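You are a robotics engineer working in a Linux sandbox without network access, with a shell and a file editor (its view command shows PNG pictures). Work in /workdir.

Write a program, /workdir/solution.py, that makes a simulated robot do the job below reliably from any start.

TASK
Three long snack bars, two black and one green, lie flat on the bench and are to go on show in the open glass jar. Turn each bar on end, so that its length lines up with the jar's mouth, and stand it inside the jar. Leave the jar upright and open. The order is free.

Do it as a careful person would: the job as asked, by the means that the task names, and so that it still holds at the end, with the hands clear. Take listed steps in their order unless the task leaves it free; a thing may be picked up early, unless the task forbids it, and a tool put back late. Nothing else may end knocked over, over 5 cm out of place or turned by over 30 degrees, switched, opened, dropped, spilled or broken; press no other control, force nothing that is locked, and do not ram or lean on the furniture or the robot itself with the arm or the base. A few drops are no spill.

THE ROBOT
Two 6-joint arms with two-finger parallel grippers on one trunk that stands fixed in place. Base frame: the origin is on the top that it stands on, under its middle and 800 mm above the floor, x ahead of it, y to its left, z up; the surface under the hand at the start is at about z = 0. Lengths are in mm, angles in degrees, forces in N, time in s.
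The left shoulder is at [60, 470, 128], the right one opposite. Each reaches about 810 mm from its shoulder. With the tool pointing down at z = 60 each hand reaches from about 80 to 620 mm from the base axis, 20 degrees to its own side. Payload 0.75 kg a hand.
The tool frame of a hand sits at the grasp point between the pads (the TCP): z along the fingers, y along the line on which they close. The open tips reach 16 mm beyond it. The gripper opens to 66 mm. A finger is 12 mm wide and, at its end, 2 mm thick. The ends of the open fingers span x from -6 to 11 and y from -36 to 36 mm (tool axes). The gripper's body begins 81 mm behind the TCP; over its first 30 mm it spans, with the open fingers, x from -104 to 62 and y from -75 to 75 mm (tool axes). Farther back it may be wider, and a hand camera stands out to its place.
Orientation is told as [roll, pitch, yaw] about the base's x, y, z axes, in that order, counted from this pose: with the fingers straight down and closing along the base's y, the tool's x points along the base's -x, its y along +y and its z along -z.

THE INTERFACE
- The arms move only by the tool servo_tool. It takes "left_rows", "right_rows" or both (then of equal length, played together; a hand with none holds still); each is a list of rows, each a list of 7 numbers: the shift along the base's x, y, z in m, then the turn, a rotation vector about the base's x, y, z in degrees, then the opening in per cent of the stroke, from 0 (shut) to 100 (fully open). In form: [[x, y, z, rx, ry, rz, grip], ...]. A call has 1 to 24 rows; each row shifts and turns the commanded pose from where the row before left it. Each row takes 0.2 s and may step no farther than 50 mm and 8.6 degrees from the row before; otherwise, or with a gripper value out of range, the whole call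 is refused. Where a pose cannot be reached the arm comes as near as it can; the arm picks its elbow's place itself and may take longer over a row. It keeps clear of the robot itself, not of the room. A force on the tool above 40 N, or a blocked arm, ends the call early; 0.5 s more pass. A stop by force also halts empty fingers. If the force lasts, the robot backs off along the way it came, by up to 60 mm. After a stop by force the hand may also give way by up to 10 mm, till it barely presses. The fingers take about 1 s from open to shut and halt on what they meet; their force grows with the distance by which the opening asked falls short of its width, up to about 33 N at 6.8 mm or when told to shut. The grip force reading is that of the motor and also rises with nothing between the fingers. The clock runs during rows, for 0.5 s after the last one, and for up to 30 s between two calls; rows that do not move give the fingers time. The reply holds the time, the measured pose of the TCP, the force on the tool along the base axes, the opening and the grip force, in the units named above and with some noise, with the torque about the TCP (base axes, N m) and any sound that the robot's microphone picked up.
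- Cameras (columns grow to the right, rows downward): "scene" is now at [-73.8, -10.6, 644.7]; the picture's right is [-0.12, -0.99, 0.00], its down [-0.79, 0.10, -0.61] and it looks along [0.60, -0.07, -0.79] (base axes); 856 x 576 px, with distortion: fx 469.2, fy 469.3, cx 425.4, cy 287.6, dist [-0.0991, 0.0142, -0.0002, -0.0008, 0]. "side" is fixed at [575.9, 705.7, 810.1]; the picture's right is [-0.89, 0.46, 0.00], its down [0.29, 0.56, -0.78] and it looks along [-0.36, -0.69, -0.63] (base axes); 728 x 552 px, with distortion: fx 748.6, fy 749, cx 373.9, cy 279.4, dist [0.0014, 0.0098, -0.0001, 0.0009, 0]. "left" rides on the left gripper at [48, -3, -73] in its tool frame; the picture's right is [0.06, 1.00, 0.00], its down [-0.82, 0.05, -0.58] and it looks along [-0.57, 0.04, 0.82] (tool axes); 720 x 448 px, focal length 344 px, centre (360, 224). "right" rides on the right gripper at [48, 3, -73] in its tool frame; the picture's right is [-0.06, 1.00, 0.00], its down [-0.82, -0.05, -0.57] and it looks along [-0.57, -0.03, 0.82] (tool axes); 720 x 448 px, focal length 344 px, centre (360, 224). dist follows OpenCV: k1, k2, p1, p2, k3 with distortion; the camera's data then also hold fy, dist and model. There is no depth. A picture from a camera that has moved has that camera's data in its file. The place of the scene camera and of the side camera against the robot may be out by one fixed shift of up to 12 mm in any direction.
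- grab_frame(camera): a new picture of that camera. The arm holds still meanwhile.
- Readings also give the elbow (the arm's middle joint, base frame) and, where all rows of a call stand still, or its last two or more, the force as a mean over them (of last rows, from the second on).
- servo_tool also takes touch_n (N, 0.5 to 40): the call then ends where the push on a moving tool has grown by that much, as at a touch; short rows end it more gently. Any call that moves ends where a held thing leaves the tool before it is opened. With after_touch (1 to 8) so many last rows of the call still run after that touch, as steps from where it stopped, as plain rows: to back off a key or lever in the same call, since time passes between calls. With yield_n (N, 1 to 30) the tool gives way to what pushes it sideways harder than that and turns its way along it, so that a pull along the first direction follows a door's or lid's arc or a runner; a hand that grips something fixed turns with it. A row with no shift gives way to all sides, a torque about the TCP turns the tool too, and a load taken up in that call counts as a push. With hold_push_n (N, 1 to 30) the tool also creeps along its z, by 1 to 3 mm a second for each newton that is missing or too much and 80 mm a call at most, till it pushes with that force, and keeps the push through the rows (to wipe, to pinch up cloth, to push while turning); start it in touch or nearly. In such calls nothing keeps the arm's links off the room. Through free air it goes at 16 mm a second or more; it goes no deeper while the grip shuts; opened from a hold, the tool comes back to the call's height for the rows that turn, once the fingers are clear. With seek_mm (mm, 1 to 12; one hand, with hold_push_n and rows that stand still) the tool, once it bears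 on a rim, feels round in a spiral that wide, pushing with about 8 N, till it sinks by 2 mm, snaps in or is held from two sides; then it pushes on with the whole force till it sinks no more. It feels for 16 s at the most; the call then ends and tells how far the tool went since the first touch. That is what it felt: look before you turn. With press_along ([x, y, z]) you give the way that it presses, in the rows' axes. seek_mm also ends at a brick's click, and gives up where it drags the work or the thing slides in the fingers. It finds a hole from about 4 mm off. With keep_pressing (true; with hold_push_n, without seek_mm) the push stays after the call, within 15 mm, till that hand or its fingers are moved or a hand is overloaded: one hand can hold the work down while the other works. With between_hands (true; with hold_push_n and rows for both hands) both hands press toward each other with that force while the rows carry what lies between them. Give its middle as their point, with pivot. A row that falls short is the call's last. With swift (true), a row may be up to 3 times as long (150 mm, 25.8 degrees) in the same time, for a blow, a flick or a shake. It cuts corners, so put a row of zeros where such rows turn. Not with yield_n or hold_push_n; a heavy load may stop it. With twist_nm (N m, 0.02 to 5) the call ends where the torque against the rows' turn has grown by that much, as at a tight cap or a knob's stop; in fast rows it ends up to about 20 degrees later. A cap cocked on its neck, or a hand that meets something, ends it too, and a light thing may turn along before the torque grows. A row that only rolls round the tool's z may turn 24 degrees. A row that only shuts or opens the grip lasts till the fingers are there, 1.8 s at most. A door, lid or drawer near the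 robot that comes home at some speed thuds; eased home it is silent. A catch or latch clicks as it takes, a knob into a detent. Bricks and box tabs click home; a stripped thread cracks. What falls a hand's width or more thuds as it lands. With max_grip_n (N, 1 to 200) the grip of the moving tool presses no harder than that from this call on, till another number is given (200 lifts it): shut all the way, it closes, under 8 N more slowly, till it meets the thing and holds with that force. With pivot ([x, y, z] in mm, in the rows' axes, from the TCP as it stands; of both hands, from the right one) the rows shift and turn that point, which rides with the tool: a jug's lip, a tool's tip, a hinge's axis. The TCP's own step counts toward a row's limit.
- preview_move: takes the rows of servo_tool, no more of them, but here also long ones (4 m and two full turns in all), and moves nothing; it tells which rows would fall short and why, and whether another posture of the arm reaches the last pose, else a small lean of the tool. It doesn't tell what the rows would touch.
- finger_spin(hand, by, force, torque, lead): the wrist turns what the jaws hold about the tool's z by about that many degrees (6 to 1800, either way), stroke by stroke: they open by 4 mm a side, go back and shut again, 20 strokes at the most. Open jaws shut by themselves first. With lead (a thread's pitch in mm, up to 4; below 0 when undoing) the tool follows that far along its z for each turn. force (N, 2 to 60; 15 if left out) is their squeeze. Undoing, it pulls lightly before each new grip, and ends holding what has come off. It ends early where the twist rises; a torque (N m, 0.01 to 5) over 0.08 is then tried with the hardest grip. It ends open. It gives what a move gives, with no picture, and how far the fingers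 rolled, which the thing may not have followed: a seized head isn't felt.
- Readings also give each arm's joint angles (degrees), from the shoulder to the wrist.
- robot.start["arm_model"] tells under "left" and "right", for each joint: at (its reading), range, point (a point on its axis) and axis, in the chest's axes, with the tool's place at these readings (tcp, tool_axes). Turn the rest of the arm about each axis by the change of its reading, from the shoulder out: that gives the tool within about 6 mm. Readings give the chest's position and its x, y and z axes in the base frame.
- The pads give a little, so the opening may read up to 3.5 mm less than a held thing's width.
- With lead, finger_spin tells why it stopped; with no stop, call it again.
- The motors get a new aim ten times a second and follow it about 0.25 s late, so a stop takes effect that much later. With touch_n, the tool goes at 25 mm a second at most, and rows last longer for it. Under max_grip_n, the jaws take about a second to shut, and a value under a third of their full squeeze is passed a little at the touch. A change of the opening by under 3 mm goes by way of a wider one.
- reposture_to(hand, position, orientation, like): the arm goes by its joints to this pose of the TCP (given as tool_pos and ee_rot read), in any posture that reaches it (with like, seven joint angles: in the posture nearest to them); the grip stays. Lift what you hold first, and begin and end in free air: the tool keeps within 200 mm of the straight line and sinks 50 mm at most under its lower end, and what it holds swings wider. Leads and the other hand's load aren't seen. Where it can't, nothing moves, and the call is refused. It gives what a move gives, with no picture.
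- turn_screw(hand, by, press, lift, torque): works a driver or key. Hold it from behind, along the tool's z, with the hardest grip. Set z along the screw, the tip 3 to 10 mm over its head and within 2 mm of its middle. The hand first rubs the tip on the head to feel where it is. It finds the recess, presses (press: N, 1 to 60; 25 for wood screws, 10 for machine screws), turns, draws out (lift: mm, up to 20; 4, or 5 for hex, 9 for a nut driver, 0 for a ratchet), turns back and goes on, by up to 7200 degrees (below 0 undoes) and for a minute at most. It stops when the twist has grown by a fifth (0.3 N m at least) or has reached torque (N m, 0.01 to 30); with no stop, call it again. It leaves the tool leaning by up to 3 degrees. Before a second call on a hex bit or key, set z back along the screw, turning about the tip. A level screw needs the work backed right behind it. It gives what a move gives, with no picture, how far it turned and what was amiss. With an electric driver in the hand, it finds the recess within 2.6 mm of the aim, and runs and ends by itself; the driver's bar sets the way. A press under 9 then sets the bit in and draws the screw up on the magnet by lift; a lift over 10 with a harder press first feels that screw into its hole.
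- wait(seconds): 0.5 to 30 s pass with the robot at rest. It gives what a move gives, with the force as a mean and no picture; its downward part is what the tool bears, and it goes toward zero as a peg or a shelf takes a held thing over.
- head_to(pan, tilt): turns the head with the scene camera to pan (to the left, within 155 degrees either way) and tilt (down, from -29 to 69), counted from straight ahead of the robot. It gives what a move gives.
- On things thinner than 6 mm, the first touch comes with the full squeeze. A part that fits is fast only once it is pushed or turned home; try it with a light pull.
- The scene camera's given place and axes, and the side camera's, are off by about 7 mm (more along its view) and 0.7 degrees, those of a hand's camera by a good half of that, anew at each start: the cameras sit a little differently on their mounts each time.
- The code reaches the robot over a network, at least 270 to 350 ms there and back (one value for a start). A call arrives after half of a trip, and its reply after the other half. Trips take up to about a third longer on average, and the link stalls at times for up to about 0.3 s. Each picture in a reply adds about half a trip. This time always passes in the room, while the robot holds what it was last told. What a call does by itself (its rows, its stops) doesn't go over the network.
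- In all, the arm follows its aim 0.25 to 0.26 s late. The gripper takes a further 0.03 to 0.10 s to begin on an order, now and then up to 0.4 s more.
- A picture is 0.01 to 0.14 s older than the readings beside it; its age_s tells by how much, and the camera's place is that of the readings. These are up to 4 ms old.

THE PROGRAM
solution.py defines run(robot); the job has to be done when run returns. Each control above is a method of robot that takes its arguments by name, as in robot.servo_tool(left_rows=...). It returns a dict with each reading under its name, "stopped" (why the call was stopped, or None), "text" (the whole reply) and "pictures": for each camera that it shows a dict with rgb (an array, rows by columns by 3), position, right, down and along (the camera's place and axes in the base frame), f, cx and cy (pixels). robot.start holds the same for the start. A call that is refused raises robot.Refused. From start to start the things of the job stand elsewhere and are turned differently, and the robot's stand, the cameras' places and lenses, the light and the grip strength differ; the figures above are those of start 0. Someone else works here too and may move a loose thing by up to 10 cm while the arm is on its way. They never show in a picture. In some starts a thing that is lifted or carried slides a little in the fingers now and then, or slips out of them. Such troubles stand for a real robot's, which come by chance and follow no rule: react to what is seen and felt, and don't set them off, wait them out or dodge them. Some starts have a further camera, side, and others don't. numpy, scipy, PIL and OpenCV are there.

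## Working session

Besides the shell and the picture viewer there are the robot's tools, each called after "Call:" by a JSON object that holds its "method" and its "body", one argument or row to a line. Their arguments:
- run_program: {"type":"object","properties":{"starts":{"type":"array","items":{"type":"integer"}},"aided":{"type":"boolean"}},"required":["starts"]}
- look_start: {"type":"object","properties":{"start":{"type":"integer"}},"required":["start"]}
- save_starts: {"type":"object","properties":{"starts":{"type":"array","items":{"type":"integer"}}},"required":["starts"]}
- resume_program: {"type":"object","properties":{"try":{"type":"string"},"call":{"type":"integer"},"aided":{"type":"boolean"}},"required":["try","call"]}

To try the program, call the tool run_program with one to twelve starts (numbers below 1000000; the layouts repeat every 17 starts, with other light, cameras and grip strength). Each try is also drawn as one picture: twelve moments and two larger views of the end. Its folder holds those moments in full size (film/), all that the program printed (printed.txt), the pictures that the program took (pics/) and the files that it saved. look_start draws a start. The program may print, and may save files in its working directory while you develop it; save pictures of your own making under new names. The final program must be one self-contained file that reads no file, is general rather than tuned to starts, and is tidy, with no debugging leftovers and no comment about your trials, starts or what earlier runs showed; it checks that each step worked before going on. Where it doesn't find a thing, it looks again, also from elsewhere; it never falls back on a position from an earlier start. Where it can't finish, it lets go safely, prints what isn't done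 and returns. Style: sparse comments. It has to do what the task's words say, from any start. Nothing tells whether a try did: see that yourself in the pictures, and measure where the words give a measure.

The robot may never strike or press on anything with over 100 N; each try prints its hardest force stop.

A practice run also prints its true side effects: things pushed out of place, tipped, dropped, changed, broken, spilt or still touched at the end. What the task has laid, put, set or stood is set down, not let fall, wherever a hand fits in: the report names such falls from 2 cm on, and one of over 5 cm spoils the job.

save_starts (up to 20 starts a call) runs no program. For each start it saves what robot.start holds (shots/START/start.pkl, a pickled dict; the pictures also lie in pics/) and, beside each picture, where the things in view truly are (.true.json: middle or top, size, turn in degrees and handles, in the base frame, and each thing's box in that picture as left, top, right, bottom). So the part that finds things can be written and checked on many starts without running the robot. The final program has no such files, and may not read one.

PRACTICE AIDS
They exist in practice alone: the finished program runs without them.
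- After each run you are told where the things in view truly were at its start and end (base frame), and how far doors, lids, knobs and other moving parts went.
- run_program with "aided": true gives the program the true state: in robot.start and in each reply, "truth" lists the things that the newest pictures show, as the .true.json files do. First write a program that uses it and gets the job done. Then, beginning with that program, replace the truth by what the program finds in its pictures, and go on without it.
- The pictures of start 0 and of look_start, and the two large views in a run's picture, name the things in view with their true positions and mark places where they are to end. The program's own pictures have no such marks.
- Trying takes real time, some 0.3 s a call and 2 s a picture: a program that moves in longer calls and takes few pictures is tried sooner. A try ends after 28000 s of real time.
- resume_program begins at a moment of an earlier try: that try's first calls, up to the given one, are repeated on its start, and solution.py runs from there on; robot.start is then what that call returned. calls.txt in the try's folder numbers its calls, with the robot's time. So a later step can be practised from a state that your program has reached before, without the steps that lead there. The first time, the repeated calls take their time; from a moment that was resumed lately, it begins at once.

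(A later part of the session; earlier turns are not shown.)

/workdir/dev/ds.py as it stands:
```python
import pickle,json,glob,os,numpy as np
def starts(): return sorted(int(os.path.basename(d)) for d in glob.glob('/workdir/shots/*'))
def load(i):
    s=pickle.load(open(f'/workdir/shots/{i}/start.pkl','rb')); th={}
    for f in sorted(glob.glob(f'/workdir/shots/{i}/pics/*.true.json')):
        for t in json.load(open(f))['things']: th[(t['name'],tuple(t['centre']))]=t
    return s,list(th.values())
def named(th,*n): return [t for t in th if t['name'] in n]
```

```bash
cd /workdir/dev && cat p2_scene.py p3_plan.py
```

```text
# ---------------------------------------------------------------- the bench from above

CELL, CORNER = 2.0, np.array([-120.0, -760.0, 0])
GRID = CORNER + CELL * np.stack([*np.indices((420, 760)), np.zeros((420, 760))], -1)


def grown(mask, mm):
    return ndimage.distance_transform_edt(~mask) * CELL <= mm if mask.any() else mask


def opened(mask, mm):
    return grown(~grown(~mask, mm), mm)


def from_above(view, image, z=0):
    return sample(image.astype(np.float32), view.project(GRID + z * UP))


def even_cells(view, glassy=False):
    """Cells without an edge; in glassy parts of the picture only strong edges count."""
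    slope = np.hypot(*np.gradient(cv2.GaussianBlur(view.rgb, (0, 0), 1.2), axis=(0, 1))).max(2)
    return from_above(view, slope - 0.05 * glassy) < 0.022


def open_bench(even):
    """The largest smooth stretch in front of the robot."""
    labels = ndimage.label(~grown(~even, 16))[0]
    middle = labels[(np.abs(GRID[..., 0] - 300) < 220) & (np.abs(GRID[..., 1]) < 330) & (labels > 0)]
    if not middle.size:
        raise Trouble('the bench is not in view')
    return labels == np.bincount(middle).argmax()


def off_bench_colour(view, bench, z=0):
    """Log colour of each cell, less that of the bench around it."""
    def blur(a):
        small = cv2.resize(a.astype(np.float32), None, fx=0.25, fy=0.25, interpolation=cv2.INTER_AREA)
        return cv2.resize(cv2.GaussianBlur(small, (0, 0), 12), bench.shape[::-1])
    top = from_above(view, view.rgb, z)
    weight = np.repeat(bench[..., None], 3, -1) & np.isfinite(top)
    local = (blur(np.where(weight, top, 0)) + 1e-3 * np.nanmean(top[bench], 0)) / (blur(weight) + 1e-3)
    return np.nan_to_num(top - local)


def own_parts():
    """The arms' bases and the foot of the head's post, as convex footprints with heights."""
    parts = [(52 * ring(16), 12), (42 * ring(16), 45)]
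    for y in (-470, 470):
        box = [[-135, y - 52, 0], [0, y - 52, 0], [0, y + 52, 0], [-135, y + 52, 0]]
        parts += [((60, y, 0) + 111 * heading(np.arange(22.5, 360, 45)), 8),
                  ((60, y, 0) + 66 * ring(16), 100), (np.array(box, float), 80)]
    return parts


def own_mask(view, grow):
    return np.any([view.cover(np.concatenate([foot, foot + z * UP]), grow) for foot, z in own_parts()], 0)


def bar_points(bar):
    corners = np.array(list(itertools.product((-1, 1), repeat=3))) * (BAR_HALF, BAR_WIDTH / 2, BAR_MID)
    return place(corners, bar.centre, bar.axes)


def bar_distance(points, bar):
    beyond = np.abs((points - bar.centre) @ bar.axes) - (BAR_HALF, BAR_WIDTH / 2, BAR_MID)
    return norm(np.maximum(beyond, 0)) + np.minimum(beyond.max(-1), 0)


def bar_kernels():
    x, y = CELL * (np.indices((85, 85)) - 42)
    for az in range(0, 180, 6):
        u = heading(az)
        along, across = np.abs(x * u[0] + y * u[1]), np.abs(y * u[0] - x * u[1])
        inside = (along < 60) & (across < 15)
        sides = (along < 60) & (across > 21) & (across < 29)
        ends = (along > 67) & (along < 77) & (across < 17)
        yield az, (inside / inside.sum() - 0.6 * sides / sides.sum() - 0.4 * ends / ends.sum()).astype(np.float32)


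def find_bars(view):
    """All that looks like a bar lying on the bench, as (rating, bar), the best first."""
    bench = open_bench(even_cells(view))
    r, g, b = off_bench_colour(view, bench, BAR_MID).transpose(2, 0, 1)
    looks = {'black': np.clip(-(r + g + b) / 1.5 - 0.4, 0, 1) * (r - b < 0.25) * (g - b < 0.25),
             'green': np.clip((g - b) / 0.2 - 0.3, 0, 1) * (r - g < 0.02) * (r - g > -0.1 - 0.3 * (g - b))}
    own = ~(from_above(view, own_mask(view, 2), BAR_MID) < 0.5)
    near_bench = grown(bench, 30)
    found = []
    for colour, look in looks.items():
        look = np.where(own, 0, look).astype(np.float32)
        angles, match = zip(*[(az, cv2.filter2D(look, -1, kernel)) for az, kernel in bar_kernels()])
        which, match = np.argmax(match, 0), np.max(match, 0)
        match[(GRID[..., 0] > 640) | ~grown(bench, 110)] = 0
        for _ in range(6):
            cell = np.unravel_index(match.argmax(), match.shape)
            if match[cell] < 0.4:
                break
            guess = Bar(colour, GRID[cell] + BAR_MID * UP, turn(2, angles[which[cell]]))
            bar, outline = fit_bar(view, guess, [6, 6, 0, 0, 0, 6], tries=1000)
            gap = bar_distance(GRID + BAR_MID * UP, bar)
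            around = near_bench[(gap > 8) & (gap < 20)].mean()
            found.append(((match[cell] + outline + around) / 3, bar))
            match[gap < 14] = 0
    return sorted(found, key=lambda f: -f[0])


def height_map(view, jar, bars, filled):
    """How high the other things may stand on each cell, given what they hide from the camera."""
    glassy = view.cover(jar_points(jar), 3)
    known = np.any([own_mask(view, 5), glassy & filled] + [view.cover(bar_points(b), 6) for b in bars], 0)
    even = even_cells(view, glassy)
    bench = open_bench(even)
    cleared = from_above(view, known) > 0.5
    bare = ndimage.binary_dilation(bench | cleared & grown(bench, 60), np.ones((3, 3)), 12, even | cleared)
    taken = opened(~grown(bare, 2), 5)

    def hides(mask, z):
        shadow = flat(view.pos) + (GRID - flat(view.pos)) * view.pos[2] / (view.pos[2] - z)
        return sample(mask.astype(np.float32), ((shadow - CORNER) / CELL)[..., 1::-1])

    # A tub's white wall hardly shows against the bench, but the coloured lid above it does.
    lids = hides(opened((np.ptp(off_bench_colour(view, bench), axis=2) > 0.3) & ~cleared, 25), 65) > 0.5
    heights = 75.0 * (lids & grown(taken, 20))
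    limit = np.where(grown(lids, 60), 75, 120)
    limit[(GRID[..., 0] > 510) | (np.abs(GRID[..., 1]) > 640)] = 450
    standing = np.ones(heights.shape, bool)
    for z in np.r_[0:125:5, 125:450:25]:
        standing &= ~(hides(taken, z) < 0.5) & (z < limit)
        heights[standing] = np.maximum(heights[standing], z + (5 if z < 125 else 25))
    heights[GRID[..., 0] < -70] = 0
    for foot, z in own_parts():
        cells = cv2.fillConvexPoly(np.zeros(heights.shape, np.uint8), ((foot - CORNER) / CELL)[:, 1::-1].astype(np.int32), 1)
        heights = np.maximum(heights, z * cells)
    return heights


# ---------------------------------------------------------------- arms and free space

DOWN = np.diag([-1.0, 1.0, -1.0])
FLANGE = np.array([[0, 0, 1.0], [0, 1, 0], [-1, 0, 0]])
WRIST_TO_TIP = TIP + 200 * UP
LOW = np.array([-125, -70, 27, -167, 16, -167.0])
HIGH = np.array([125, 65, 170, 167, 119, 167.0])
HOME = np.array([0, -18, 86, 0, 112, 0.0])

Poses = namedtuple('Poses', 'pos axes')


def shoulder(side):
    return np.array([60, -470 * SIGN[side], 128.0])


def forward(side, q):
    """The hand's place and axes, the elbow and the wrist for these joint angles."""
    s = SIGN[side]
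    upper = turn(2, s * q[..., 0]) @ turn(1, q[..., 1])
    fore = upper @ turn(1, q[..., 2] - 90)
    elbow = shoulder(side) + upper @ (60, 0, 300)
    wrist = elbow + 300 * fore[..., 0]
    axes = fore @ turn(0, s * q[..., 3]) @ turn(1, q[..., 4]) @ turn(0, s * q[..., 5]) @ FLANGE
    return wrist + axes @ WRIST_TO_TIP, axes, elbow, wrist


def inverse(side, pos, axes):
    """Joint angles with the wrist bent down; out of reach they lie outside LOW and HIGH."""
    s, upper, kink = SIGN[side], np.hypot(60, 300), np.arctan2(60, 300)
    wrist = pos - axes @ WRIST_TO_TIP - shoulder(side)
    bend = np.arccos(np.clip((norm(wrist) ** 2 - upper ** 2 - 300 ** 2) / (600 * upper), -1, 1))
    lift = (np.arctan2(norm(flat(wrist)), wrist[..., 2]) - kink
            - np.arctan2(300 * np.sin(bend), upper + 300 * np.cos(bend)))
    fore = turn(2, azimuth(wrist)) @ turn(1, np.degrees(lift + bend + kink) - 90)
    m = np.swapaxes(fore, -1, -2) @ axes @ FLANGE.T
    return np.degrees(np.stack([
        s * np.radians(azimuth(wrist)), lift, bend + kink, s * np.arctan2(m[..., 1, 0], -m[..., 2, 0]),
        np.arccos(np.clip(m[..., 0, 0], -1, 1)), s * np.arctan2(m[..., 0, 1], m[..., 0, 2])], -1))


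def slack(q):
    return np.minimum(q - LOW, HIGH - q).min(-1)


def hand_axes(tilt, roll=0, lean=0):
    """Fingers down, then tilted to point ahead along x, closing along y."""
    return turn(0, lean) @ turn(1, -tilt) @ DOWN @ turn(2, roll)


def placed(poses, origin, axes):
    return Poses(place(poses.pos, origin, axes), axes[..., None, :, :] @ poses.axes)


def hand_spheres(opening, load):
    """Rows of x, y, z and radius in the hand's frame; load is the pose there of a held bar."""
    rows = []
    for depth in (3, 12, 24, 40, 58, 78):
        r = min(1.5 + 0.24 * depth, 17)
        rows += [(a * (5 + 0.33 * depth - r), b * (opening / 2 + r), -depth, r) for a in (-1, 1) for b in (-1, 1)]
    rows += [(x, y, -112, 22) for x in (-14, 10) for y in (-56, -19, 19, 56)]
    rows += [(42, -8, -102, 18), (42, 8, -102, 18), (-82, 0, -122, 27), (-50, 0, -130, 27), (-55, 0, -160, 27)]
    rows += [(0, 0, z, 40) for z in (-150, -185, -216)]
    if load is not None:
        rows += [(*(load.pos + load.axes @ (x, y, 0)), 10) for x in np.linspace(-53, 53, 6) for y in (-8, 8)]
    return np.array(rows)


def arm_spheres(side, q, hand):
    pos, axes, elbow, wrist = forward(side, q)
    t = np.linspace(0, 1, 8)[:, None]
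    links = [a[..., None, :] + t * (b - a)[..., None, :] for a, b in ((wrist, elbow), (elbow, shoulder(side)))]
    centres = np.concatenate([place(hand[:, :3], pos, axes), links[0][..., 1:, :], links[1][..., :5, :]], -2)
    return centres, np.r_[hand[:, 3], [38] * 12], elbow, wrist


class Room:
    """What the arms have to keep clear of."""
    LEVELS = np.array([10, 25, 50, 75, 100, 125, 170, 450])

    def __init__(self, heights, jar=None, bars=()):
        self.jar, self.bars = jar, list(bars)
        below = np.r_[0, self.LEVELS[:-1]]
        layers = [cv2.distanceTransform((heights <= z).astype(np.uint8), cv2.DIST_L2, 5) for z in below]
        self.gaps = CELL * np.minimum(np.stack(layers, -1), 500)

    def distance(self, points, without=()):
        cell = np.clip(((points - CORNER) / CELL)[..., :2].round().astype(int), 0, np.array(GRID.shape[:2]) - 1)
        x, z = points[..., 0], points[..., 2]
        found = [np.hypot(self.gaps[cell[..., 0], cell[..., 1]], np.maximum(z[..., None] - self.LEVELS, 0)).min(-1),
                 np.hypot(np.maximum(525 - x, 0), np.maximum(270 - z, 0)),  # shelf and scale display
                 segment_distance(points, np.zeros(3), np.array([-110, 0, 620])) - 30]  # the head's post
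        if self.jar is not None and not any(self.jar is thing for thing in without):
            found.append(np.hypot(np.maximum(norm(flat(points - self.jar)) - JAR_OUT, 0), np.maximum(z - JAR_TOP, 0)))
        found += [bar_distance(points, bar) for bar in self.bars if not any(bar is thing for thing in without)]
        return np.min(found, 0)

    def clearance(self, side, q, opening=STROKE, load=None, without=(), bench=False):
        """The least gap round an arm, with the other one at home."""
        hand = hand_spheres(opening, load)
        centres, radii, elbow, wrist = arm_spheres(side, q, hand)
        other = forward('left' if side == 'right' else 'right', HOME)
        gaps = np.minimum(self.distance(centres, without), segment_distance(centres, other[0], other[3]) - 115)
        gaps = np.minimum(gaps, segment_distance(centres, other[2], other[3]) - 60)
        if bench:
            gaps = np.minimum(gaps, centres[..., 2])
        outer = np.flatnonzero(hand[:, 2] > -140)
        elbow, wrist = elbow[..., None, :], wrist[..., None, :]
        own = np.minimum(segment_distance(centres[..., outer, :], shoulder(side), elbow) - 45,
                         segment_distance(centres[..., outer, :], elbow, (wrist * 3 + elbow) / 4) - 15)
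        return np.minimum((gaps - radii).min(-1), 3 * (own - radii[outer]).min(-1))

    def margin(self, side, poses, need, **options):
        """For runs of poses: how much room is to spare, in mm of gap or degrees of joint travel."""
        q = inverse(side, *poses)
        margin = np.array(slack(q).min(-1))
        margin[np.abs(np.diff(q, axis=-2)).max((-1, -2)) > 90] = -1
        ok = margin > 0
        if ok.any():
            margin[ok] = np.minimum(margin[ok], (self.clearance(side, q[ok], **options) - need).min(-1))
        return margin

    def route(self, side, start, goal, **options):
        """Joint waypoints of a short free way."""
        def gaps(q):
            return self.clearance(side, q, bench=True, **options)
        ends = gaps(np.array([start, goal]))
        weights = np.array([1, 1, 1, 0.4, 0.6, 0.25])

        def free(q):
            off = [norm((q - end) * weights) for end in (start, goal)]
            need = np.minimum(wish, np.minimum(ends[0] - 1 + 0.5 * off[0], ends[1] - 1 + 0.5 * off[1]))
            return gaps(q) >= need
        rng = np.random.default_rng(0)
        for wish, spread in ((50, 12), (35, 22), (20, 35)):
            nodes = start + rng.random((300, 1)) * (goal - start) + rng.normal(0, spread, (300, 6))
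            nodes = np.clip(nodes, LOW, HIGH)
            nodes = np.concatenate([[start, goal], nodes[free(nodes)][:80]])
            cost = norm((nodes[:, None] - nodes) * weights) + 6
            for _ in range(250):
                before = csgraph.dijkstra(cost, indices=1, return_predecessors=True)[1]
                if before[0] < 0:
                    break
                way = [0]
                while way[-1] != 1:
                    way.append(before[way[-1]])
                blocked = [(a, b) for a, b in zip(way, way[1:])
                           if not free(np.linspace(nodes[a], nodes[b], int(cost[a, b] / 1.5))).all()]
                if not blocked:
                    return nodes[way]
                for a, b in blocked:
                    cost[a, b] = cost[b, a] = 0
        raise Trouble(f'no free way for the {side} arm')


# ---------------------------------------------------------------- grasps, in the frame of the bar or jar

class Grasp:
    """The hand's poses on its way to a lying bar: high, looking, above and gripping."""

    def __init__(self, along, tilt, lean=0, opening=STROKE, end_on=False):
        axes = hand_axes(tilt, 0, lean)
        height = 8 if end_on else 3 + 5 * np.sin(np.radians(abs(tilt))) + opening / 2 * np.sin(np.radians(abs(lean)))
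        grip = np.array([along, 0, height - BAR_MID])
        above = grip + (22 if end_on else 38) * turn(0, lean) @ UP
        if end_on:
            look = np.array([-BAR_HALF - 28, 0, 45])
        else:
            look = -axes @ (camera_mount('left')[0] * (1, 0, 1) + 185 * turn(1, -27) @ UP)
        self.poses = Poses(np.array([look + 80 * UP, look, above, grip]), np.array([axes] * 4))
        self.load = Poses(-grip @ axes, axes.T)
        self.lift = Poses(grip + np.outer([0, 50, 110], UP), np.array([axes] * 3))
        self.along, self.tilt, self.opening, self.end_on = along, tilt, opening, end_on
        self.cost = abs(along) / 12 + abs(tilt + 5) / 8 + abs(lean) / 2 + (STROKE - opening) / 4

    def level(self):
        """The same hold without a lean, as the bar sits once it is lifted."""
        return Grasp(self.along, self.tilt, 0, 56, self.end_on)

    def margin(self, room, side, centre, axes, bar):
        pos = self.poses.pos
        steps = np.array([pos[0], (pos[0] + pos[1]) / 2, pos[1], (pos[1] + pos[2]) / 2, pos[2], pos[3]])
        down = placed(Poses(steps, np.array([self.poses.axes[0]] * 6)), centre, axes)
        return np.minimum(
            room.margin(side, down, np.array([16, 16, 14, 6, 4, 3]), opening=self.opening, without=[bar]),
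            room.margin(side, placed(self.lift, centre, axes), np.array([-99, -99, 8]), opening=BAR_WIDTH,
                        load=self.load, without=[bar]))


PINCH = Grasp(14 - BAR_HALF, 54, end_on=True)
LIFTS = [Grasp(*options) for options in itertools.product(
    (0, -22, 22, -42, 42), (-5, -25, 15, 32, -40), (0, -15, 15), (STROKE, 52))]

# Per bar: the fingertips' offset along the stack, their height over the mouth and the hand's tilt.
SLOTS = [[(6, 135, 36), (18, 50, 33), (23, 5, 28), (23, -24, 25)],
         [(-10, 135, 36), (-8, 70, 35), (8, 10, 27), (13, -22, 24)],
         [(-22, 135, 36), (-22, 60, 35), (-10, 15, 28), (0, -16, 22)]]
STEEP = (0, 6, 12, 18)
AZIMUTHS = np.arange(0, 360, 10.0)


def way_in(count, extra):
    """The hand's poses from looking at the jar to letting go; extra tilt helps at long reach."""
    rows = np.array(SLOTS[count], float)
    rows[:, 2] += extra * np.array([1, 0.4, 0, 0])
    rows[:, 0] -= 110 * np.radians(rows[:, 2] - np.array(SLOTS[count])[:, 2])
    look = (-235 * np.tan(np.radians(14 + extra)), 150, 34 + extra)
    rows = np.vstack([look, rows])
    return Poses(rows[:, :1] * EX + rows[:, 1:2] * UP, hand_axes(rows[:, 2], 180))


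def way_in_margin(room, side, az, count, extra):
    poses = placed(way_in(count, extra), room.jar + JAR_TOP * UP, turn(2, az))
    return room.margin(side, poses, 20, opening=BAR_WIDTH, without=[room.jar])


def staging_spots():
    x, y, az = np.meshgrid(np.arange(130, 471, 40.0), np.arange(-400, 401, 40.0), np.arange(0, 360, 15.0))
    return np.stack([x, y, BAR_MID + 0 * x], -1).reshape(-1, 3), turn(2, az.ravel())


def flipped(bar):
    return [bar.axes, bar.axes @ turn(2, 180)]
```

```bash
cd /workdir/dev && cat p4_job.py spy.py fake.py build.sh last.sh
```

```text
# ---------------------------------------------------------------- moving

class Arm:
    """One arm, moved and read in the frame between its fingertips."""

    def __init__(self, robot, side):
        self.robot, self.side = robot, side
        self.mount, self.mount_quality = camera_mount(side)[0], 0.55
        self.grasp = self.colour = None
        self.read(robot.start)
        self.opening = min(self.width, STROKE)

    def read(self, reply):
        self.axes = Rotation.from_euler('xyz', reply[f'{self.side}_ee_rot'], degrees=True).as_matrix() @ DOWN
        self.pos = reply[f'{self.side}_tool_pos'] + self.axes @ TIP
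        self.joints = np.delete(reply[f'{self.side}_joint angles'], 2)
        self.width = reply[f'{self.side}_gripper_width']

    def holds(self):
        return self.opening == 0 and abs(self.width - BAR_WIDTH) < 6

    def send(self, steps, **options):
        rows = [[*map(float, step), 100 * self.opening / STROKE] for step in steps]
        for i in range(0, len(rows), 24):
            reply = self.robot.servo_tool(**{f'{self.side}_rows': rows[i:i + 24]}, **options)
            self.read(reply)
            if reply['stopped']:
                if 'touch_n' in options and self.holds():
                    return
                raise Trouble(f"the {self.side} arm stopped: {reply['stopped']}")

    def follow(self, pos, axes, step, **options):
        """Goes from the measured pose through closely spaced poses, step mm a row at the most."""
        tcp = pos - axes @ TIP
        turns = norm(rotvec(axes[1:] @ np.swapaxes(axes[:-1], 1, 2)))
        done = np.r_[0, np.cumsum(np.maximum(norm(np.diff(tcp, axis=0)) / step, turns / min(step / 3, 6.5)))]
        marks = np.searchsorted(done, np.linspace(0, done[-1], int(done[-1]) + 2)[1:-1])
        tcp = np.vstack([self.pos - self.axes @ TIP, tcp[marks], tcp[-1]])
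        axes = np.concatenate([[self.axes], axes[marks], axes[-1:]])
        self.send(np.hstack([np.diff(tcp, axis=0) / 1000, rotvec(axes[1:] @ np.swapaxes(axes[:-1], 1, 2))]), **options)

    def go(self, pos, axes=None, step=25, **options):
        t = np.linspace(0, 1, 400)[:, None]
        spin = np.zeros(3) if axes is None else rotvec(axes @ self.axes.T)
        self.follow(self.pos + t * (pos - self.pos),
                    Rotation.from_rotvec(t * spin, degrees=True).as_matrix() @ self.axes, step, **options)

    def settle(self, pos, axes, within, step=12):
        """Goes to a pose and takes up what the soft joints leave over."""
        for _ in range(4):
            self.go(pos, axes, step)
            if norm(pos - self.pos) < within and norm(rotvec(axes @ self.axes.T)) < 2.5:
                return
        if norm(pos - self.pos) > within + 6:
            raise Trouble(f'the {self.side} arm does not get where it should')

    def travel(self, room, goal):
        load = self.grasp and self.grasp.load
        way = room.route(self.side, self.joints, goal, opening=self.width, load=load)
        q = np.concatenate([np.linspace(a, b, 400) for a, b in zip(way, way[1:])])
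        self.follow(*forward(self.side, q)[:2], 36)

    def grip(self, opening):
        self.opening = opening
        self.send([np.zeros(6)], max_grip_n=18)

    def look(self):
        picture = self.robot.grab_frame(camera=self.side)['pictures'][self.side]
        if self.width > 60:
            mount, quality = fit_mount(picture, self.side, self.width)
            if quality > self.mount_quality:
                self.mount, self.mount_quality = mount, quality
        return View(picture, self.pos + self.axes @ self.mount, camera_mount(self.side)[1] @ self.axes.T)


# ---------------------------------------------------------------- the job

class Job:
    def __init__(self, robot):
        self.robot = robot
        self.arms = {side: Arm(robot, side) for side in SIGN}
        self.room = Room(np.where((GRID[..., 0] > 520) | (np.abs(GRID[..., 1]) > 640), 450, 170))
        self.heights = self.stack = None
        self.scene_fix = np.zeros(4)
        self.inside = []

    def park(self):
        for arm in self.arms.values():
            if arm.pos[2] < 110:
                arm.go(arm.pos + (130 - arm.pos[2]) * UP)
            if np.abs(arm.joints - HOME).max() > 12:
                arm.travel(self.room, HOME)

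    def scene(self, pan, tilt):
        if (pan, tilt) != getattr(self, 'head', None):
            self.robot.head_to(pan=pan, tilt=tilt)
            self.head = pan, tilt
        view = View(self.robot.grab_frame(camera='scene')['pictures']['scene'])
        fix, quality = fit_scene_camera(view)
        if quality > 0.6:
            self.scene_fix = fix
        view.pos, view.axes = view.pos + self.scene_fix[:3], view.axes @ turn(2, self.scene_fix[3]).T
        return view

    def survey(self):
        """Finds the jar, the bars on the bench and the room that is left round them."""
        view = self.scene(0, 62)
        jar, quality = find_jar(view)
        if quality < 0.45:
            raise Trouble('the jar is not to be seen')
        glassy = view.cover(jar_points(jar), 3)
        bars = []
        for rating, bar in find_bars(view):
            behind = sample(glassy.astype(np.float32), view.project(bar_points(bar))).mean()
            if rating > 0.7 and not (self.inside and behind > 0.7):
                bars.append(bar)
        heights = height_map(view, jar, bars, bool(self.inside))
        if self.heights is None:
            self.heights = heights
        self.room = Room(np.maximum(heights, self.heights), jar, bars)

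    def entries(self):
        """For each arm and each direction of the stack: what it costs to go in so, and the extra tilt."""
        count = min(len(self.inside), 2)
        costs = {}
        for side in SIGN:
            margin = np.array([np.min([way_in_margin(self.room, side, AZIMUTHS, k, extra) for k in range(count, 3)], 0)
                               for extra in STEEP])
            cost = np.where(margin > 0, np.array(STEEP)[:, None] / 3 + np.maximum(12 - margin, 0) / 2, np.inf)
            if self.inside:
                cost += (wrap(AZIMUTHS - self.stack) / 5) ** 2
            costs[side] = cost.min(0), np.take(STEEP, cost.argmin(0))
        return costs

    def choose(self):
        """The next bar, the arm that is to stand it, and the bar's axes for a pinch where it lies, if any."""
        room, entries = self.room, self.entries()
        pinches, cost = {}, np.zeros((len(room.bars), 2, len(AZIMUTHS)))
        for (i, bar), (j, side) in itertools.product(enumerate(room.bars), enumerate(SIGN)):
            margin, axes = max(((float(PINCH.margin(room, side, bar.centre, axes, bar)), axes) for axes in flipped(bar)),
                               key=lambda option: option[0])
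            pinches[i, j] = axes if margin > 0 else None
            cost[i, j] = entries[side][0] + (max(8 - margin, 0) if margin > 0 else 20)
        k = cost.min(1).sum(0).argmin()
        if not self.inside:
            self.stack = AZIMUTHS[k]
            cost += (wrap(AZIMUTHS - self.stack) / 5) ** 2
        cost = cost.min(2)
        order = sorted(np.ndindex(cost.shape), key=lambda ij: cost[ij])
        return [(room.bars[i], list(SIGN)[j], pinches[i, j]) for i, j in order if np.isfinite(cost[i, j])]

    def take(self, arm, bar, grasp):
        """Looks at a bar from close by, grips it and lifts it."""
        high, look = (Poses(*pose) for pose in list(zip(*placed(grasp.poses, bar.centre, bar.axes)))[:2])
        arm.grip(STROKE)
        arm.travel(self.room, inverse(arm.side, *high))
        arm.settle(*look, 8, 20)
        seen, quality = fit_bar(arm.look(), bar, [22, 22, 18, *((7, 7) if grasp.end_on else (4, 4)), 10], grasp.end_on, 12000)
        if quality < 0.6 or norm(seen.centre - bar.centre) > 24:
            raise Trouble(f'the {bar.colour} bar is not where it was')
        if not grasp.end_on:
            seen = seen._replace(axes=turn(2, azimuth(seen.axes[:, 0])))
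        if grasp.opening < STROKE:
            arm.grip(grasp.opening)
        pos, axes = placed(grasp.poses, seen.centre, seen.axes)
        arm.settle(pos[2], axes[2], 4)
        if grasp.end_on:
            closer, quality = fit_bar(arm.look(), seen, [8, 8, 6, 4, 4, 5], True, 6000)
            if quality < 0.5:
                raise Trouble(f'the {bar.colour} bar is not where it was')
            pos = placed(grasp.poses, closer.centre, closer.axes).pos
        arm.settle(pos[3], axes[3], 2.5, 8)
        arm.grip(0)
        if not arm.holds():
            raise Trouble(f'the fingers missed the {bar.colour} bar')
        arm.grasp, arm.colour = grasp, bar.colour
        self.room.bars = [other for other in self.room.bars if other.centre is not bar.centre]
        arm.go(arm.pos + 110 * UP, step=20)

    def lay(self, arm, grasp, centre, axes):
        """Sets the held bar down flat."""
        pos, axes = placed(grasp.poses, centre, axes)
        arm.travel(self.room, inverse(arm.side, pos[3] + 110 * UP, axes[3]))
        arm.settle(pos[3] + 14 * UP, axes[3], 5, 20)
        arm.go(pos[3] - 6 * UP, axes[3], 2, touch_n=6)
        arm.grip(56)
        arm.grasp = None
        arm.go(arm.pos + 120 * UP)

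    def spots_for(self, side, bar):
        """Free places from which this arm can pinch a bar, and how good they are."""
        centres, axes = staging_spots()
        body = place(np.outer(np.linspace(-55, 55, 5), EX), centres, axes)
        gap = self.room.distance(body, [bar]).min(-1) - 40
        centres, axes, gap = centres[gap > 0], axes[gap > 0], gap[gap > 0]
        margin = np.minimum(np.minimum(PINCH.margin(self.room, side, centres, axes, bar), gap), 25)
        good = margin > min(8, margin.max(initial=0) / 2)
        return centres[good], axes[good], margin[good]

    def best_spot(self, side, grasp, spots, bar, start, start_axes):
        centres, axes, merit = spots
        centres, axes, merit = np.tile(centres, (2, 1)), np.concatenate([axes, axes @ turn(2, 180)]), np.tile(merit, 2)
        if not len(centres):
            return None
        margin = grasp.margin(self.room, side, centres, axes, bar)
        spin = np.abs(wrap(azimuth(axes[..., 0]) - azimuth(start_axes[:, 0])))
        merit = np.where(margin > 2, merit + np.minimum(margin, 15) - norm(centres - start) / 25 - spin / 30, -np.inf)
        k = merit.argmax()
        return (merit[k], centres[k], axes[k]) if np.isfinite(merit[k]) else None

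    def plan_shift(self, bar, to_side):
        """How to move a bar to where an arm can pinch it: the arm, its grasp and the bar's axes and goal."""
        spots = self.spots_for(to_side, bar)
        plans = []
        for side in SIGN:
            grasps = []
            for grasp, axes in itertools.product(LIFTS, flipped(bar)):
                margin = float(grasp.margin(self.room, side, bar.centre, axes, bar))
                if margin > 0:
                    grasps.append((1.5 * min(margin, 12) - grasp.cost, grasp, axes))
            for merit, grasp, axes in sorted(grasps, key=lambda g: -g[0])[:4]:
                spot = self.best_spot(side, grasp.level(), spots, bar, bar.centre, axes)
                if spot:
                    plans.append((merit + spot[0], side, grasp, axes, spot[1:]))
        return max(plans, key=lambda plan: plan[0])[1:] if plans else None

    def stand(self, arm):
        """Lowers the pinched bar into the jar and lets go."""
        cost, extra = self.entries()[arm.side]
        k = (cost + (wrap(AZIMUTHS - self.stack) / 5) ** 2).argmin()
        if not np.isfinite(cost[k]):
            raise Trouble(f'the {arm.side} arm cannot reach into the jar')
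        way = way_in(min(len(self.inside), 2), extra[k])
        mouth, axes = self.room.jar + JAR_TOP * UP, turn(2, AZIMUTHS[k])
        pos, hand = placed(way, mouth, axes)
        arm.travel(self.room, inverse(arm.side, pos[0], hand[0]))
        arm.settle(pos[0], hand[0], 10, 20)
        mouth, axes, quality = fit_jar(arm.look(), mouth, axes, [24, 24, 22])
        if quality < 0.35:
            raise Trouble('the jar is not where it was')
        for i, within in ((1, 4), (2, 4), (3, 2.5), (4, 2.5)):
            pos, hand = placed(way, mouth, axes)
            arm.settle(pos[i], hand[i], within, 20 if i == 1 else 10)
            if i < 4:
                closer, _, quality = fit_jar(arm.look(), mouth, axes, [8, 8, 8])
                if quality < 0.25:
                    raise Trouble('the jar is not where it was')
                mouth = closer
        arm.grip(BAR_WIDTH + 7)
        self.inside.append(arm.colour)
        arm.grasp = None
        arm.look()
        arm.go(pos[3], hand[3], 10)
        arm.go(pos[1], hand[1])
        arm.look()

    def step(self):
        for bar, side, axes in self.choose():
            if axes is not None:
                self.take(self.arms[side], bar._replace(axes=axes), PINCH)
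                return self.stand(self.arms[side])
            plan = self.plan_shift(bar, side)
            if plan:
                side, grasp, axes, spot = plan
                self.take(self.arms[side], bar._replace(axes=axes), grasp)
                return self.lay(self.arms[side], grasp.level(), *spot)
        raise Trouble('no way was found to take a bar')

    def work(self):
        for _ in range(12):
            try:
                self.park()
                self.survey()
                held = [arm for arm in self.arms.values() if arm.holds()]
                for arm in self.arms.values():
                    if not arm.holds():
                        arm.grasp = None
                if held and held[0].grasp is PINCH:
                    self.stand(held[0])
                elif not self.room.bars:
                    return
                else:
                    self.step()
            except Trouble as trouble:
                print(trouble)


def run(robot):
    Job(robot).work()


# ================= development only
import builtins, pickle, time, traceback
LOG = []
_out = open('out.txt', 'w')
np.set_printoptions(suppress=True, precision=1, linewidth=200)
_print = builtins.print
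def say(*a): _print(f'[{len(CALLS)}]', *a, file=_out, flush=True)
def print(*a): say('PRINT', *a); _print(*a)
CALLS = []
STATE = {}
def things(r): return [t for t in r.get('truth', []) if t['name'] in ('sesame bar', 'pea stick pack', 'glass storage jar')]
def brief(r): return [(t['name'][:3], [round(v) for v in t['centre']], round(t['yaw'] + 90) % 180, t.get('tilt')) for t in things(r)]
class Spy:
    def __init__(s, rb): s.rb = rb; s.start = rb.start; s.Refused = rb.Refused; s.n = 0
    def __getattr__(s, name):
        def f(**kw):
            r = getattr(s.rb, name)(**kw)
            slim = {k: v for k, v in r.items() if k not in ('pictures', 'text')}
            slim['pictures'] = {c: {k: v for k, v in p.items() if k != 'rgb'} for c, p in r.get('pictures', {}).items()}
            CALLS.append((name, kw, slim))
            for c, p in r.get('pictures', {}).items():
                cv2.imwrite(f'my_{len(CALLS):03d}_{c}.png', p['rgb'][:, :, ::-1]); STATE['pic'] = len(CALLS); STATE['r'] = r
            if r.get('stopped'): say('STOP', r['stopped'])
            return r
        return f
def spy(obj, name, after=None, before=None):
    get = (lambda: obj[name]) if isinstance(obj, dict) else (lambda: getattr(obj, name))
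    f = get()
    def g(*a, **k):
        if before: before(*a, **k)
        r = f(*a, **k)
        if after: after(r, *a, **k)
        return r
    if isinstance(obj, dict): obj[name] = g
    else: setattr(obj, name, g)
def _bar(r, view, bar, span, end_on=False, tries=0):
    if tries == 1000: return
    b, q = r; LOG.append(('bar', STATE['pic'], view.pos, view.axes, tuple(bar), tuple(b), q, end_on))
    say('  fit_bar', (b.centre - bar.centre) @ bar.axes, rotvec(bar.axes.T @ b.axes), round(q, 2))
def _jar(r, view, mouth, axes, span):
    LOG.append(('jar', STATE['pic'], view.pos, view.axes, mouth, axes, r))
    say('  fit_jar', (r[0] - mouth) @ axes, rotvec(axes.T @ r[1]), round(r[2], 2), injar(axes))
def injar(axes):
    T = things(STATE['r']); J = [t for t in T if t['name'].startswith('gl')]
    if not J: return ''
    J = flat(np.array(J[0]['centre'])); az = azimuth(axes[:, 0]); A = turn(2, az); STATE['axes'] = axes
    return [(((np.array(t['centre']) - J) @ A).round().astype(int).tolist(), round(wrap(t['yaw'] + 90 - az, 180)), t['tilt']) for t in T if not t['name'].startswith('gl') and norm(flat(t['centre'] - J)) < 100 and t['centre'][2] > 25]
def _survey(r, job):
    say('SURVEY', job.room.jar, [(b.colour, b.centre[:2], round(float(azimuth(b.axes[:, 0])) % 180)) for b in job.room.bars], 'inside', job.inside)
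    if 'truth' in STATE['r']: say('  truth', brief(STATE['r']), injar(STATE['axes']) if 'axes' in STATE else '')
    LOG.append(('survey', STATE['pic'], job.room.jar, [tuple(b) for b in job.room.bars], job.heights.astype('f2'), job.scene_fix))
def _settle(r, arm, pos, axes, within, step=0):
    F = CALLS[-1][2][arm.side + '_force']
    if norm(arm.pos - pos) > within or norm(np.array(F)) > 22: say('  settle', arm.pos - pos, rotvec(arm.axes @ axes.T), F)
def _grip(r, arm, opening):
    if opening < 50: say('  grip', opening, arm.width, arm.pos, CALLS[-1][2][arm.side + '_force'])
G = globals()
spy(G, 'fit_bar', _bar); spy(G, 'fit_jar', _jar); spy(Job, 'survey', _survey); spy(Arm, 'settle', _settle); spy(Arm, 'grip', _grip)
spy(G, 'find_jar', lambda r, v: say('  find_jar', r[0], round(r[1], 2)))
spy(G, 'find_bars', lambda r, v: say('  find_bars', [(round(float(q), 2), b.colour[0], b.centre[:2].round().tolist()) for q, b in r if q > .55]))
spy(Job, 'take', before=lambda job, arm, bar, g: say('TAKE', arm.side, bar.colour, bar.centre[:2], round(float(azimuth(bar.axes[:, 0]))), g.along, g.tilt, g.opening))
spy(Job, 'lay', before=lambda job, arm, g, c, a: say('LAY', c, round(float(azimuth(a[:, 0])))))
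spy(Job, 'stand', before=lambda job, arm: say('STAND', arm.side, job.stack))
_run = run
def run(robot):
    t = time.time()
    try: _run(Spy(robot))
    except Exception: say(traceback.format_exc()); raise
    finally:
        say('END real', round(time.time() - t), 'sim', [c[2]['time_s'] for c in CALLS if 'time_s' in c[2]][-1:])
        pickle.dump((CALLS, LOG), open('log.pkl', 'wb'))
from ds import *
import time,sys
exec(open('main.py').read())
np.set_printoptions(suppress=True,precision=0)
M=pickle.load(open('maps2.pkl','rb'))
class Fake:
    Refused=RuntimeError
    def __init__(s,i,bars=None,jar=None):
        s.start=load(i)[0]; s.r={k:v for k,v in s.start.items() if k!='pictures'}
        s.jar=M[i][0] if jar is None else jar; s.H=M[i][2].astype(float); s.bars=[Bar(b[0],b[1],turn(2,b[2])) for b in M[i][1]] if bars is None else bars; s.held=None; s.rows=0; s.log=[]; s.ins=0
    def servo_tool(s,max_grip_n=None,touch_n=None,**kw):
        (k,rows),=kw.items(); side=k[:-5]; assert 1<=len(rows)<=24
        p=np.array(s.r[side+'_tool_pos'],float); R=Rotation.from_euler('xyz',s.r[side+'_ee_rot'],degrees=True).as_matrix()@DOWN
        for row in rows:
            row=np.array(row); assert norm(row[:3])<=.05 and norm(row[3:6])<=8.6,row; s.rows+=1
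            p=p+row[:3]*1000; R=Rotation.from_rotvec(row[3:6],degrees=True).as_matrix()@R; q=inverse(side,p+R@TIP,R)
            if slack(q)<-3: s.log.append(f'LIMIT{q}')
        tip=p+R@TIP; w=row[6]*.66
        if w==0:
            if s.held is None:
                b=min(s.bars,key=lambda b:bar_distance(tip,b)); s.bars=[x for x in s.bars if x is not b]; s.held=(b.colour,(b.centre-tip)@R,R.T@b.axes)
            w=33.3
        elif s.held is not None:
            c=tip+R@s.held[1]; A=R@s.held[2]
            if c[2]<40: s.bars.append(Bar(s.held[0],flat(c)+10*UP,turn(2,azimuth(A[:,0]))))
            else: s.ins+=1
            s.held=None
        s.r.update({side+'_tool_pos':p,side+'_ee_rot':Rotation.from_matrix(R@DOWN).as_euler('xyz',degrees=True),side+'_joint angles':np.insert(q,2,0),side+'_gripper_width':w,'stopped':None})
        return s.r
def survey(job):
    f=job.robot; job.room=Room(f.H,f.jar,f.bars)
Job.survey=survey; Arm.look=lambda a:None
fit_bar=lambda v,b,*a,**k:(b,1); fit_jar=lambda v,m,a,s:(m,a,1)
def spy(name,fn):
    f=getattr(Job,name)
    def g(job,*a): job.robot.log.append(fn(job,*a)); return f(job,*a)
    setattr(Job,name,g)
spy('take',lambda j,a,b,g:f'{a.side[0]}:{b.colour[0]}'+('' if g.end_on else f'({g.along},{g.tilt},{g.opening:.0f})'))
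spy('lay',lambda j,a,g,c,A:f'>{c[:2]}@{azimuth(A[:,0]):.0f}')
spy('stand',lambda j,a:f'S{j.stack:.0f}')
def go(f,i):
    global print
    t=time.time(); import builtins
    print=lambda *a: f.log.append('!'+str(a[0]))
    run(f); print=builtins.print
    print(i,'OK' if f.ins==3 else 'FAIL',f.rows,round(time.time()-t),' '.join(f.log)[:230],flush=True)
if __name__=='__main__':
    for i in map(int,sys.argv[1:]): go(Fake(i),i)
cd /workdir/dev; cat p0_head.py p1_vis.py p2_scene.py p3_plan.py p4_job.py > main.py
if [ "$1" = final ]; then cp main.py ../solution.py; else cat main.py spy.py $2 > ../solution.py; fi
cd /workdir/runs; for d in $(ls -d * | tail -${1:-1}); do echo == $d; cut -c1-${2:-220} $d/out.txt; done
```

```bash
cd /workdir/dev && sh last.sh 1 200 | head -70; ls ../runs/013_start12 | head -80 | tr '\n' ' '; cat mont.py
```

```text
== 013_start12
[3]   find_jar [ 382.2 -142.5   -0. ] 0.8
[3]   find_bars [(1.0, 'b', [279.0, -396.0]), (0.96, 'b', [185.0, -280.0]), (0.95, 'g', [288.0, 60.0]), (0.57, 'b', [-117.0, 334.0]), (0.57, 'b', [270.0, 376.0])]
[3] SURVEY [ 382.2 -142.5   -0. ] [('black', array([ 279.5, -396.4]), 156), ('black', array([ 185.1, -280.3]), 106), ('green', array([288.1,  60.1]), 38)] inside []
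[3]   truth [('ses', [187, -281, 10], 106, 0), ('gla', [389, -143, 82], 38, 0), ('pea', [291, 61, 10], 38, 0), ('ses', [283, -399, 10], 156, 0)] 
[3] TAKE right green [288.1  60.1] 38 -48.5 54 66.0
[7]   fit_bar [11.8 25.8  0.2] [-6.2  1.4  7.3] 0.21
[7] PRINT the green bar is not where it was
[10]   find_jar [ 382.1 -142.7    0. ] 0.8
[10]   find_bars [(1.0, 'b', [280.0, -396.0]), (0.96, 'b', [185.0, -280.0]), (0.89, 'g', [246.0, 91.0]), (0.57, 'b', [270.0, 376.0]), (0.55, 'b', [-116.0, 341.0])]
[10] SURVEY [ 382.1 -142.7    0. ] [('black', array([ 279.5, -396.4]), 156), ('black', array([ 185.1, -280.3]), 106), ('green', array([245.6,  90.6]), 39)] inside []
[10]   truth [('ses', [187, -281, 10], 106, 0), ('gla', [389, -143, 82], 38, 0), ('pea', [248, 92, 10], 39, 0), ('ses', [283, -399, 10], 156, 0)] 
[10] TAKE right green [245.6  90.6] 39 -48.5 54 66.0
[14]   fit_bar [-1.2 -4.8 -7.5] [ 0.2  2.1 -1.9] 1.03
[17]   fit_bar [0.9 0.5 3.8] [ 0.5 -3.2  0.1] 0.95
[20]   grip 0 33.2 [209.5  58.7   2.4] [-1.8, 1.0, 4.3]
[21] STAND right 0.0
[25]   fit_jar [2.  3.2 1.4] [ 1.3  0.5 -0. ] 0.56 [([-72, -2, 271], 1, 85)]
[28]   fit_jar [ 2.4  1.9 -1.7] [ 0.6  0.6 -0. ] 0.73 [([-1, 1, 253], 0, 87)]
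[31]   fit_jar [ 1.  -2.9 -0.2] [ 0.1  1.1 -0. ] 0.52 [([10, 4, 166], 0, 84)]
[33]   fit_jar [ 0.3 -1.5  0.6] [ 0.2  0.1 -0. ] 0.57 [([11, 3, 123], 0, 79)]
[35]   grip 41.0 41.2 [ 409.9 -142.2  136.2] [-5.4, -4.9, -0.7]
[42]   find_jar [ 382.1 -142.4    0. ] 0.81
[42]   find_bars [(1.0, 'b', [280.0, -396.0]), (0.96, 'b', [185.0, -280.0]), (0.57, 'b', [270.0, 376.0]), (0.56, 'b', [-116.0, 341.0])]
[42] SURVEY [ 382.1 -142.4    0. ] [('black', array([ 279.6, -396.4]), 156), ('black', array([ 185.1, -280.4]), 106)] inside ['green']
[42]   truth [('ses', [187, -281, 10], 106, 0), ('gla', [389, -143, 82], 38, 0), ('pea', [416, -148, 66], 171, 77), ('ses', [283, -399, 10], 156, 0)] [([27, -5, 66], -9, 77)]
[42] TAKE right black [ 185.1 -280.4] -74 -48.5 54 66.0
[46]   fit_bar [ 1.4 -1.4 -3. ] [ 5.   1.9 -1.8] 0.77
[49]   fit_bar [ 1.8 -0.6  2.3] [-0.5 -3.4 -0.4] 0.8
[52]   grip 0 33.2 [ 172.7 -238.3    4.5] [0.9, -1.0, 3.4]
[53] STAND right 0.0
[57]   fit_jar [ 3.5  3.  -1.1] [ 1.6 -0.9  0. ] 0.66 [([-67, 2, 267], 5, 86), ([27, -5, 66], -9, 77)]
[60]   fit_jar [0.6 1.1 0.7] [ 1.2  1.5 -0. ] 0.71 [([-18, -2, 252], 5, 89), ([27, -5, 66], -9, 77)]
[62]   fit_jar [ 0.3 -2.5 -0.8] [ 0.5  1.4 -0. ] 0.54 [([-15, 2, 188], 5, 88), ([27, -5, 66], -9, 77)]
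[64]   fit_jar [ 1.3 -1.6  2.2] [ 0.1  1.1 -0. ] 0.52 [([-5, 0, 125], 5, 80), ([27, -5, 66], -9, 77)]
[66]   grip 41.0 41.1 [ 401.  -141.7  143.8] [-0.4, 0.0, 4.3]
[73]   find_jar [ 382.1 -142.3    0. ] 0.81
[73]   find_bars [(1.0, 'b', [280.0, -396.0]), (0.57, 'b', [270.0, 376.0]), (0.56, 'b', [-116.0, 341.0])]
[73] SURVEY [ 382.1 -142.3    0. ] [('black', array([ 279.6, -396.4]), 156)] inside ['green', 'black']
[73]   truth [('ses', [388, -117, 67], 139, 99), ('gla', [389, -143, 82], 38, 0), ('pea', [417, -148, 66], 171, 77), ('ses', [283, -399, 10], 156, 0)] [([-1, 26, 67], -41, 99), ([28, -5, 66], -9, 77)]
[73] TAKE right black [ 279.6 -396.4] -24 -48.5 54 66.0
[79] PRINT the right arm does not get where it should
[82]   find_jar [ 382.  -142.3   -0. ] 0.8
[82]   find_bars [(1.0, 'b', [280.0, -396.0]), (0.57, 'b', [270.0, 376.0]), (0.56, 'b', [-116.0, 341.0])]
[82] SURVEY [ 382.  -142.3   -0. ] [('black', array([ 279.6, -396.4]), 156)] inside ['green', 'black']
[82]   truth [('ses', [388, -117, 67], 139, 99), ('gla', [389, -143, 82], 38, 0), ('pea', [417, -148, 66], 171, 77), ('ses', [283, -399, 10], 156, 0)] [([-1, 26, 67], -41, 99), ([28, -5, 66], -9, 77)]
[82] TAKE right black [ 279.6 -396.4] -24 -48.5 54 66.0
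[88] PRINT the right arm does not get where it should
[91]   find_jar [ 382.1 -142.4    0. ] 0.81
[91]   find_bars [(1.0, 'b', [280.0, -396.0]), (0.57, 'b', [270.0, 376.0]), (0.56, 'b', [-116.0, 341.0])]
[91] SURVEY [ 382.1 -142.4    0. ] [('black', array([ 279.5, -396.4]), 156)] inside ['green', 'black']
[91]   truth [('ses', [388, -117, 67], 139, 99), ('gla', [389, -143, 82], 38, 0), ('pea', [417, -148, 66], 171, 77), ('ses', [283, -399, 10], 156, 0)] [([-1, 26, 67], -41, 99), ([28, -5, 66], -9, 77)]
[91] TAKE right black [ 279.5 -396.4] -24 -48.5 54 66.0
[97] PRINT the right arm does not get where it should
[100]   find_jar [ 382.1 -142.3    0. ] 0.8
[100]   find_bars [(1.0, 'b', [280.0, -396.0]), (0.57, 'b', [-117.0, 334.0]), (0.57, 'b', [270.0, 376.0])]
[100] SURVEY [ 382.1 -142.3    0. ] [('black', array([ 279.6, -396.4]), 156)] inside ['green', 'black']
[100]   truth [('ses', [388, -117, 67], 139, 99), ('gla', [389, -143, 82], 38, 0), ('pea', [417, -148, 66], 171, 77), ('ses', [283, -399, 10], 156, 0)] [([-1, 26, 67], -41, 99), ([28, -5, 66], -9, 77)
[100] TAKE right black [ 279.6 -396.4] -24 -48.5 54 66.0
[106] PRINT the right arm does not get where it should
[109]   find_jar [ 382.1 -142.    -0. ] 0.8
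[109]   find_bars [(1.0, 'b', [280.0, -396.0]), (0.57, 'b', [270.0, 376.0]), (0.56, 'b', [-116.0, 341.0])]
[109] SURVEY [ 382.1 -142.    -0. ] [('black', array([ 279.5, -396.4]), 156)] inside ['green', 'black']
[109]   truth [('ses', [388, -117, 67], 139, 99), ('gla', [389, -143, 82], 38, 0), ('pea', [417, -148, 66], 171, 77), ('ses', [283, -399, 10], 156, 0)] [([-1, 26, 67], -41, 99), ([28, -5, 66], -9, 77)
[109] TAKE right black [ 279.5 -396.4] -24 -48.5 54 66.0
[115] PRINT the right arm does not get where it should
[118]   find_jar [ 382.2 -142.3    0. ] 0.81
[118]   find_bars [(1.0, 'b', [280.0, -397.0]), (0.57, 'b', [270.0, 376.0]), (0.56, 'b', [-116.0, 341.0])]
[118] SURVEY [ 382.2 -142.3    0. ] [('black', array([ 279.6, -396.6]), 156)] inside ['green', 'black']
[118]   truth [('ses', [388, -117, 67], 139, 99), ('gla', [389, -143, 82], 38, 0), ('pea', [417, -148, 66], 171, 77), ('ses', [283, -399, 10], 156, 0)] [([-1, 26, 67], -41, 99), ([28, -5, 66], -9, 77)
calls.txt film film.png log.pkl my_003_scene.png my_007_right.png my_010_scene.png my_014_right.png my_017_right.png my_025_right.png my_028_right.png my_031_right.png my_033_right.png my_036_right.png my_039_right.png my_042_scene.png my_046_right.png my_049_right.png my_057_right.png my_060_right.png my_062_right.png my_064_right.png my_067_right.png my_070_right.png my_073_scene.png my_082_scene.png my_091_scene.png my_100_scene.png my_109_scene.png my_118_scene.png my_127_scene.png my_136_scene.png my_145_scene.png out.txt pics printed.txt solution.py import sys,cv2,numpy as np,glob,os
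# mont.py dir scale cols names...
d=sys.argv[1]
if d=='last': d=sorted(glob.glob('/workdir/runs/*'))[-1]
elif not os.path.isdir(d): d=glob.glob(f'/workdir/runs/{d}*')[0]
s=float(sys.argv[2]); n=int(sys.argv[3]); ims=[]
for k in sys.argv[4:]:
    for f in sorted(glob.glob(f'{d}/my_{k}.png')+glob.glob(f'{d}/{k}.png')+glob.glob(f'{d}/pics/{k}.png')):
        im=cv2.resize(cv2.imread(f),(int(720*s),int(448*s)),interpolation=cv2.INTER_AREA)
        cv2.putText(im,os.path.basename(f)[:-4],(3,14),0,.5,(0,0,255),1); ims.append(im)
while len(ims)%n: ims.append(ims[0]*0)
cv2.imwrite('/workdir/pics/z.png',np.vstack([np.hstack(ims[k:k+n]) for k in range(0,len(ims),n)]))
```

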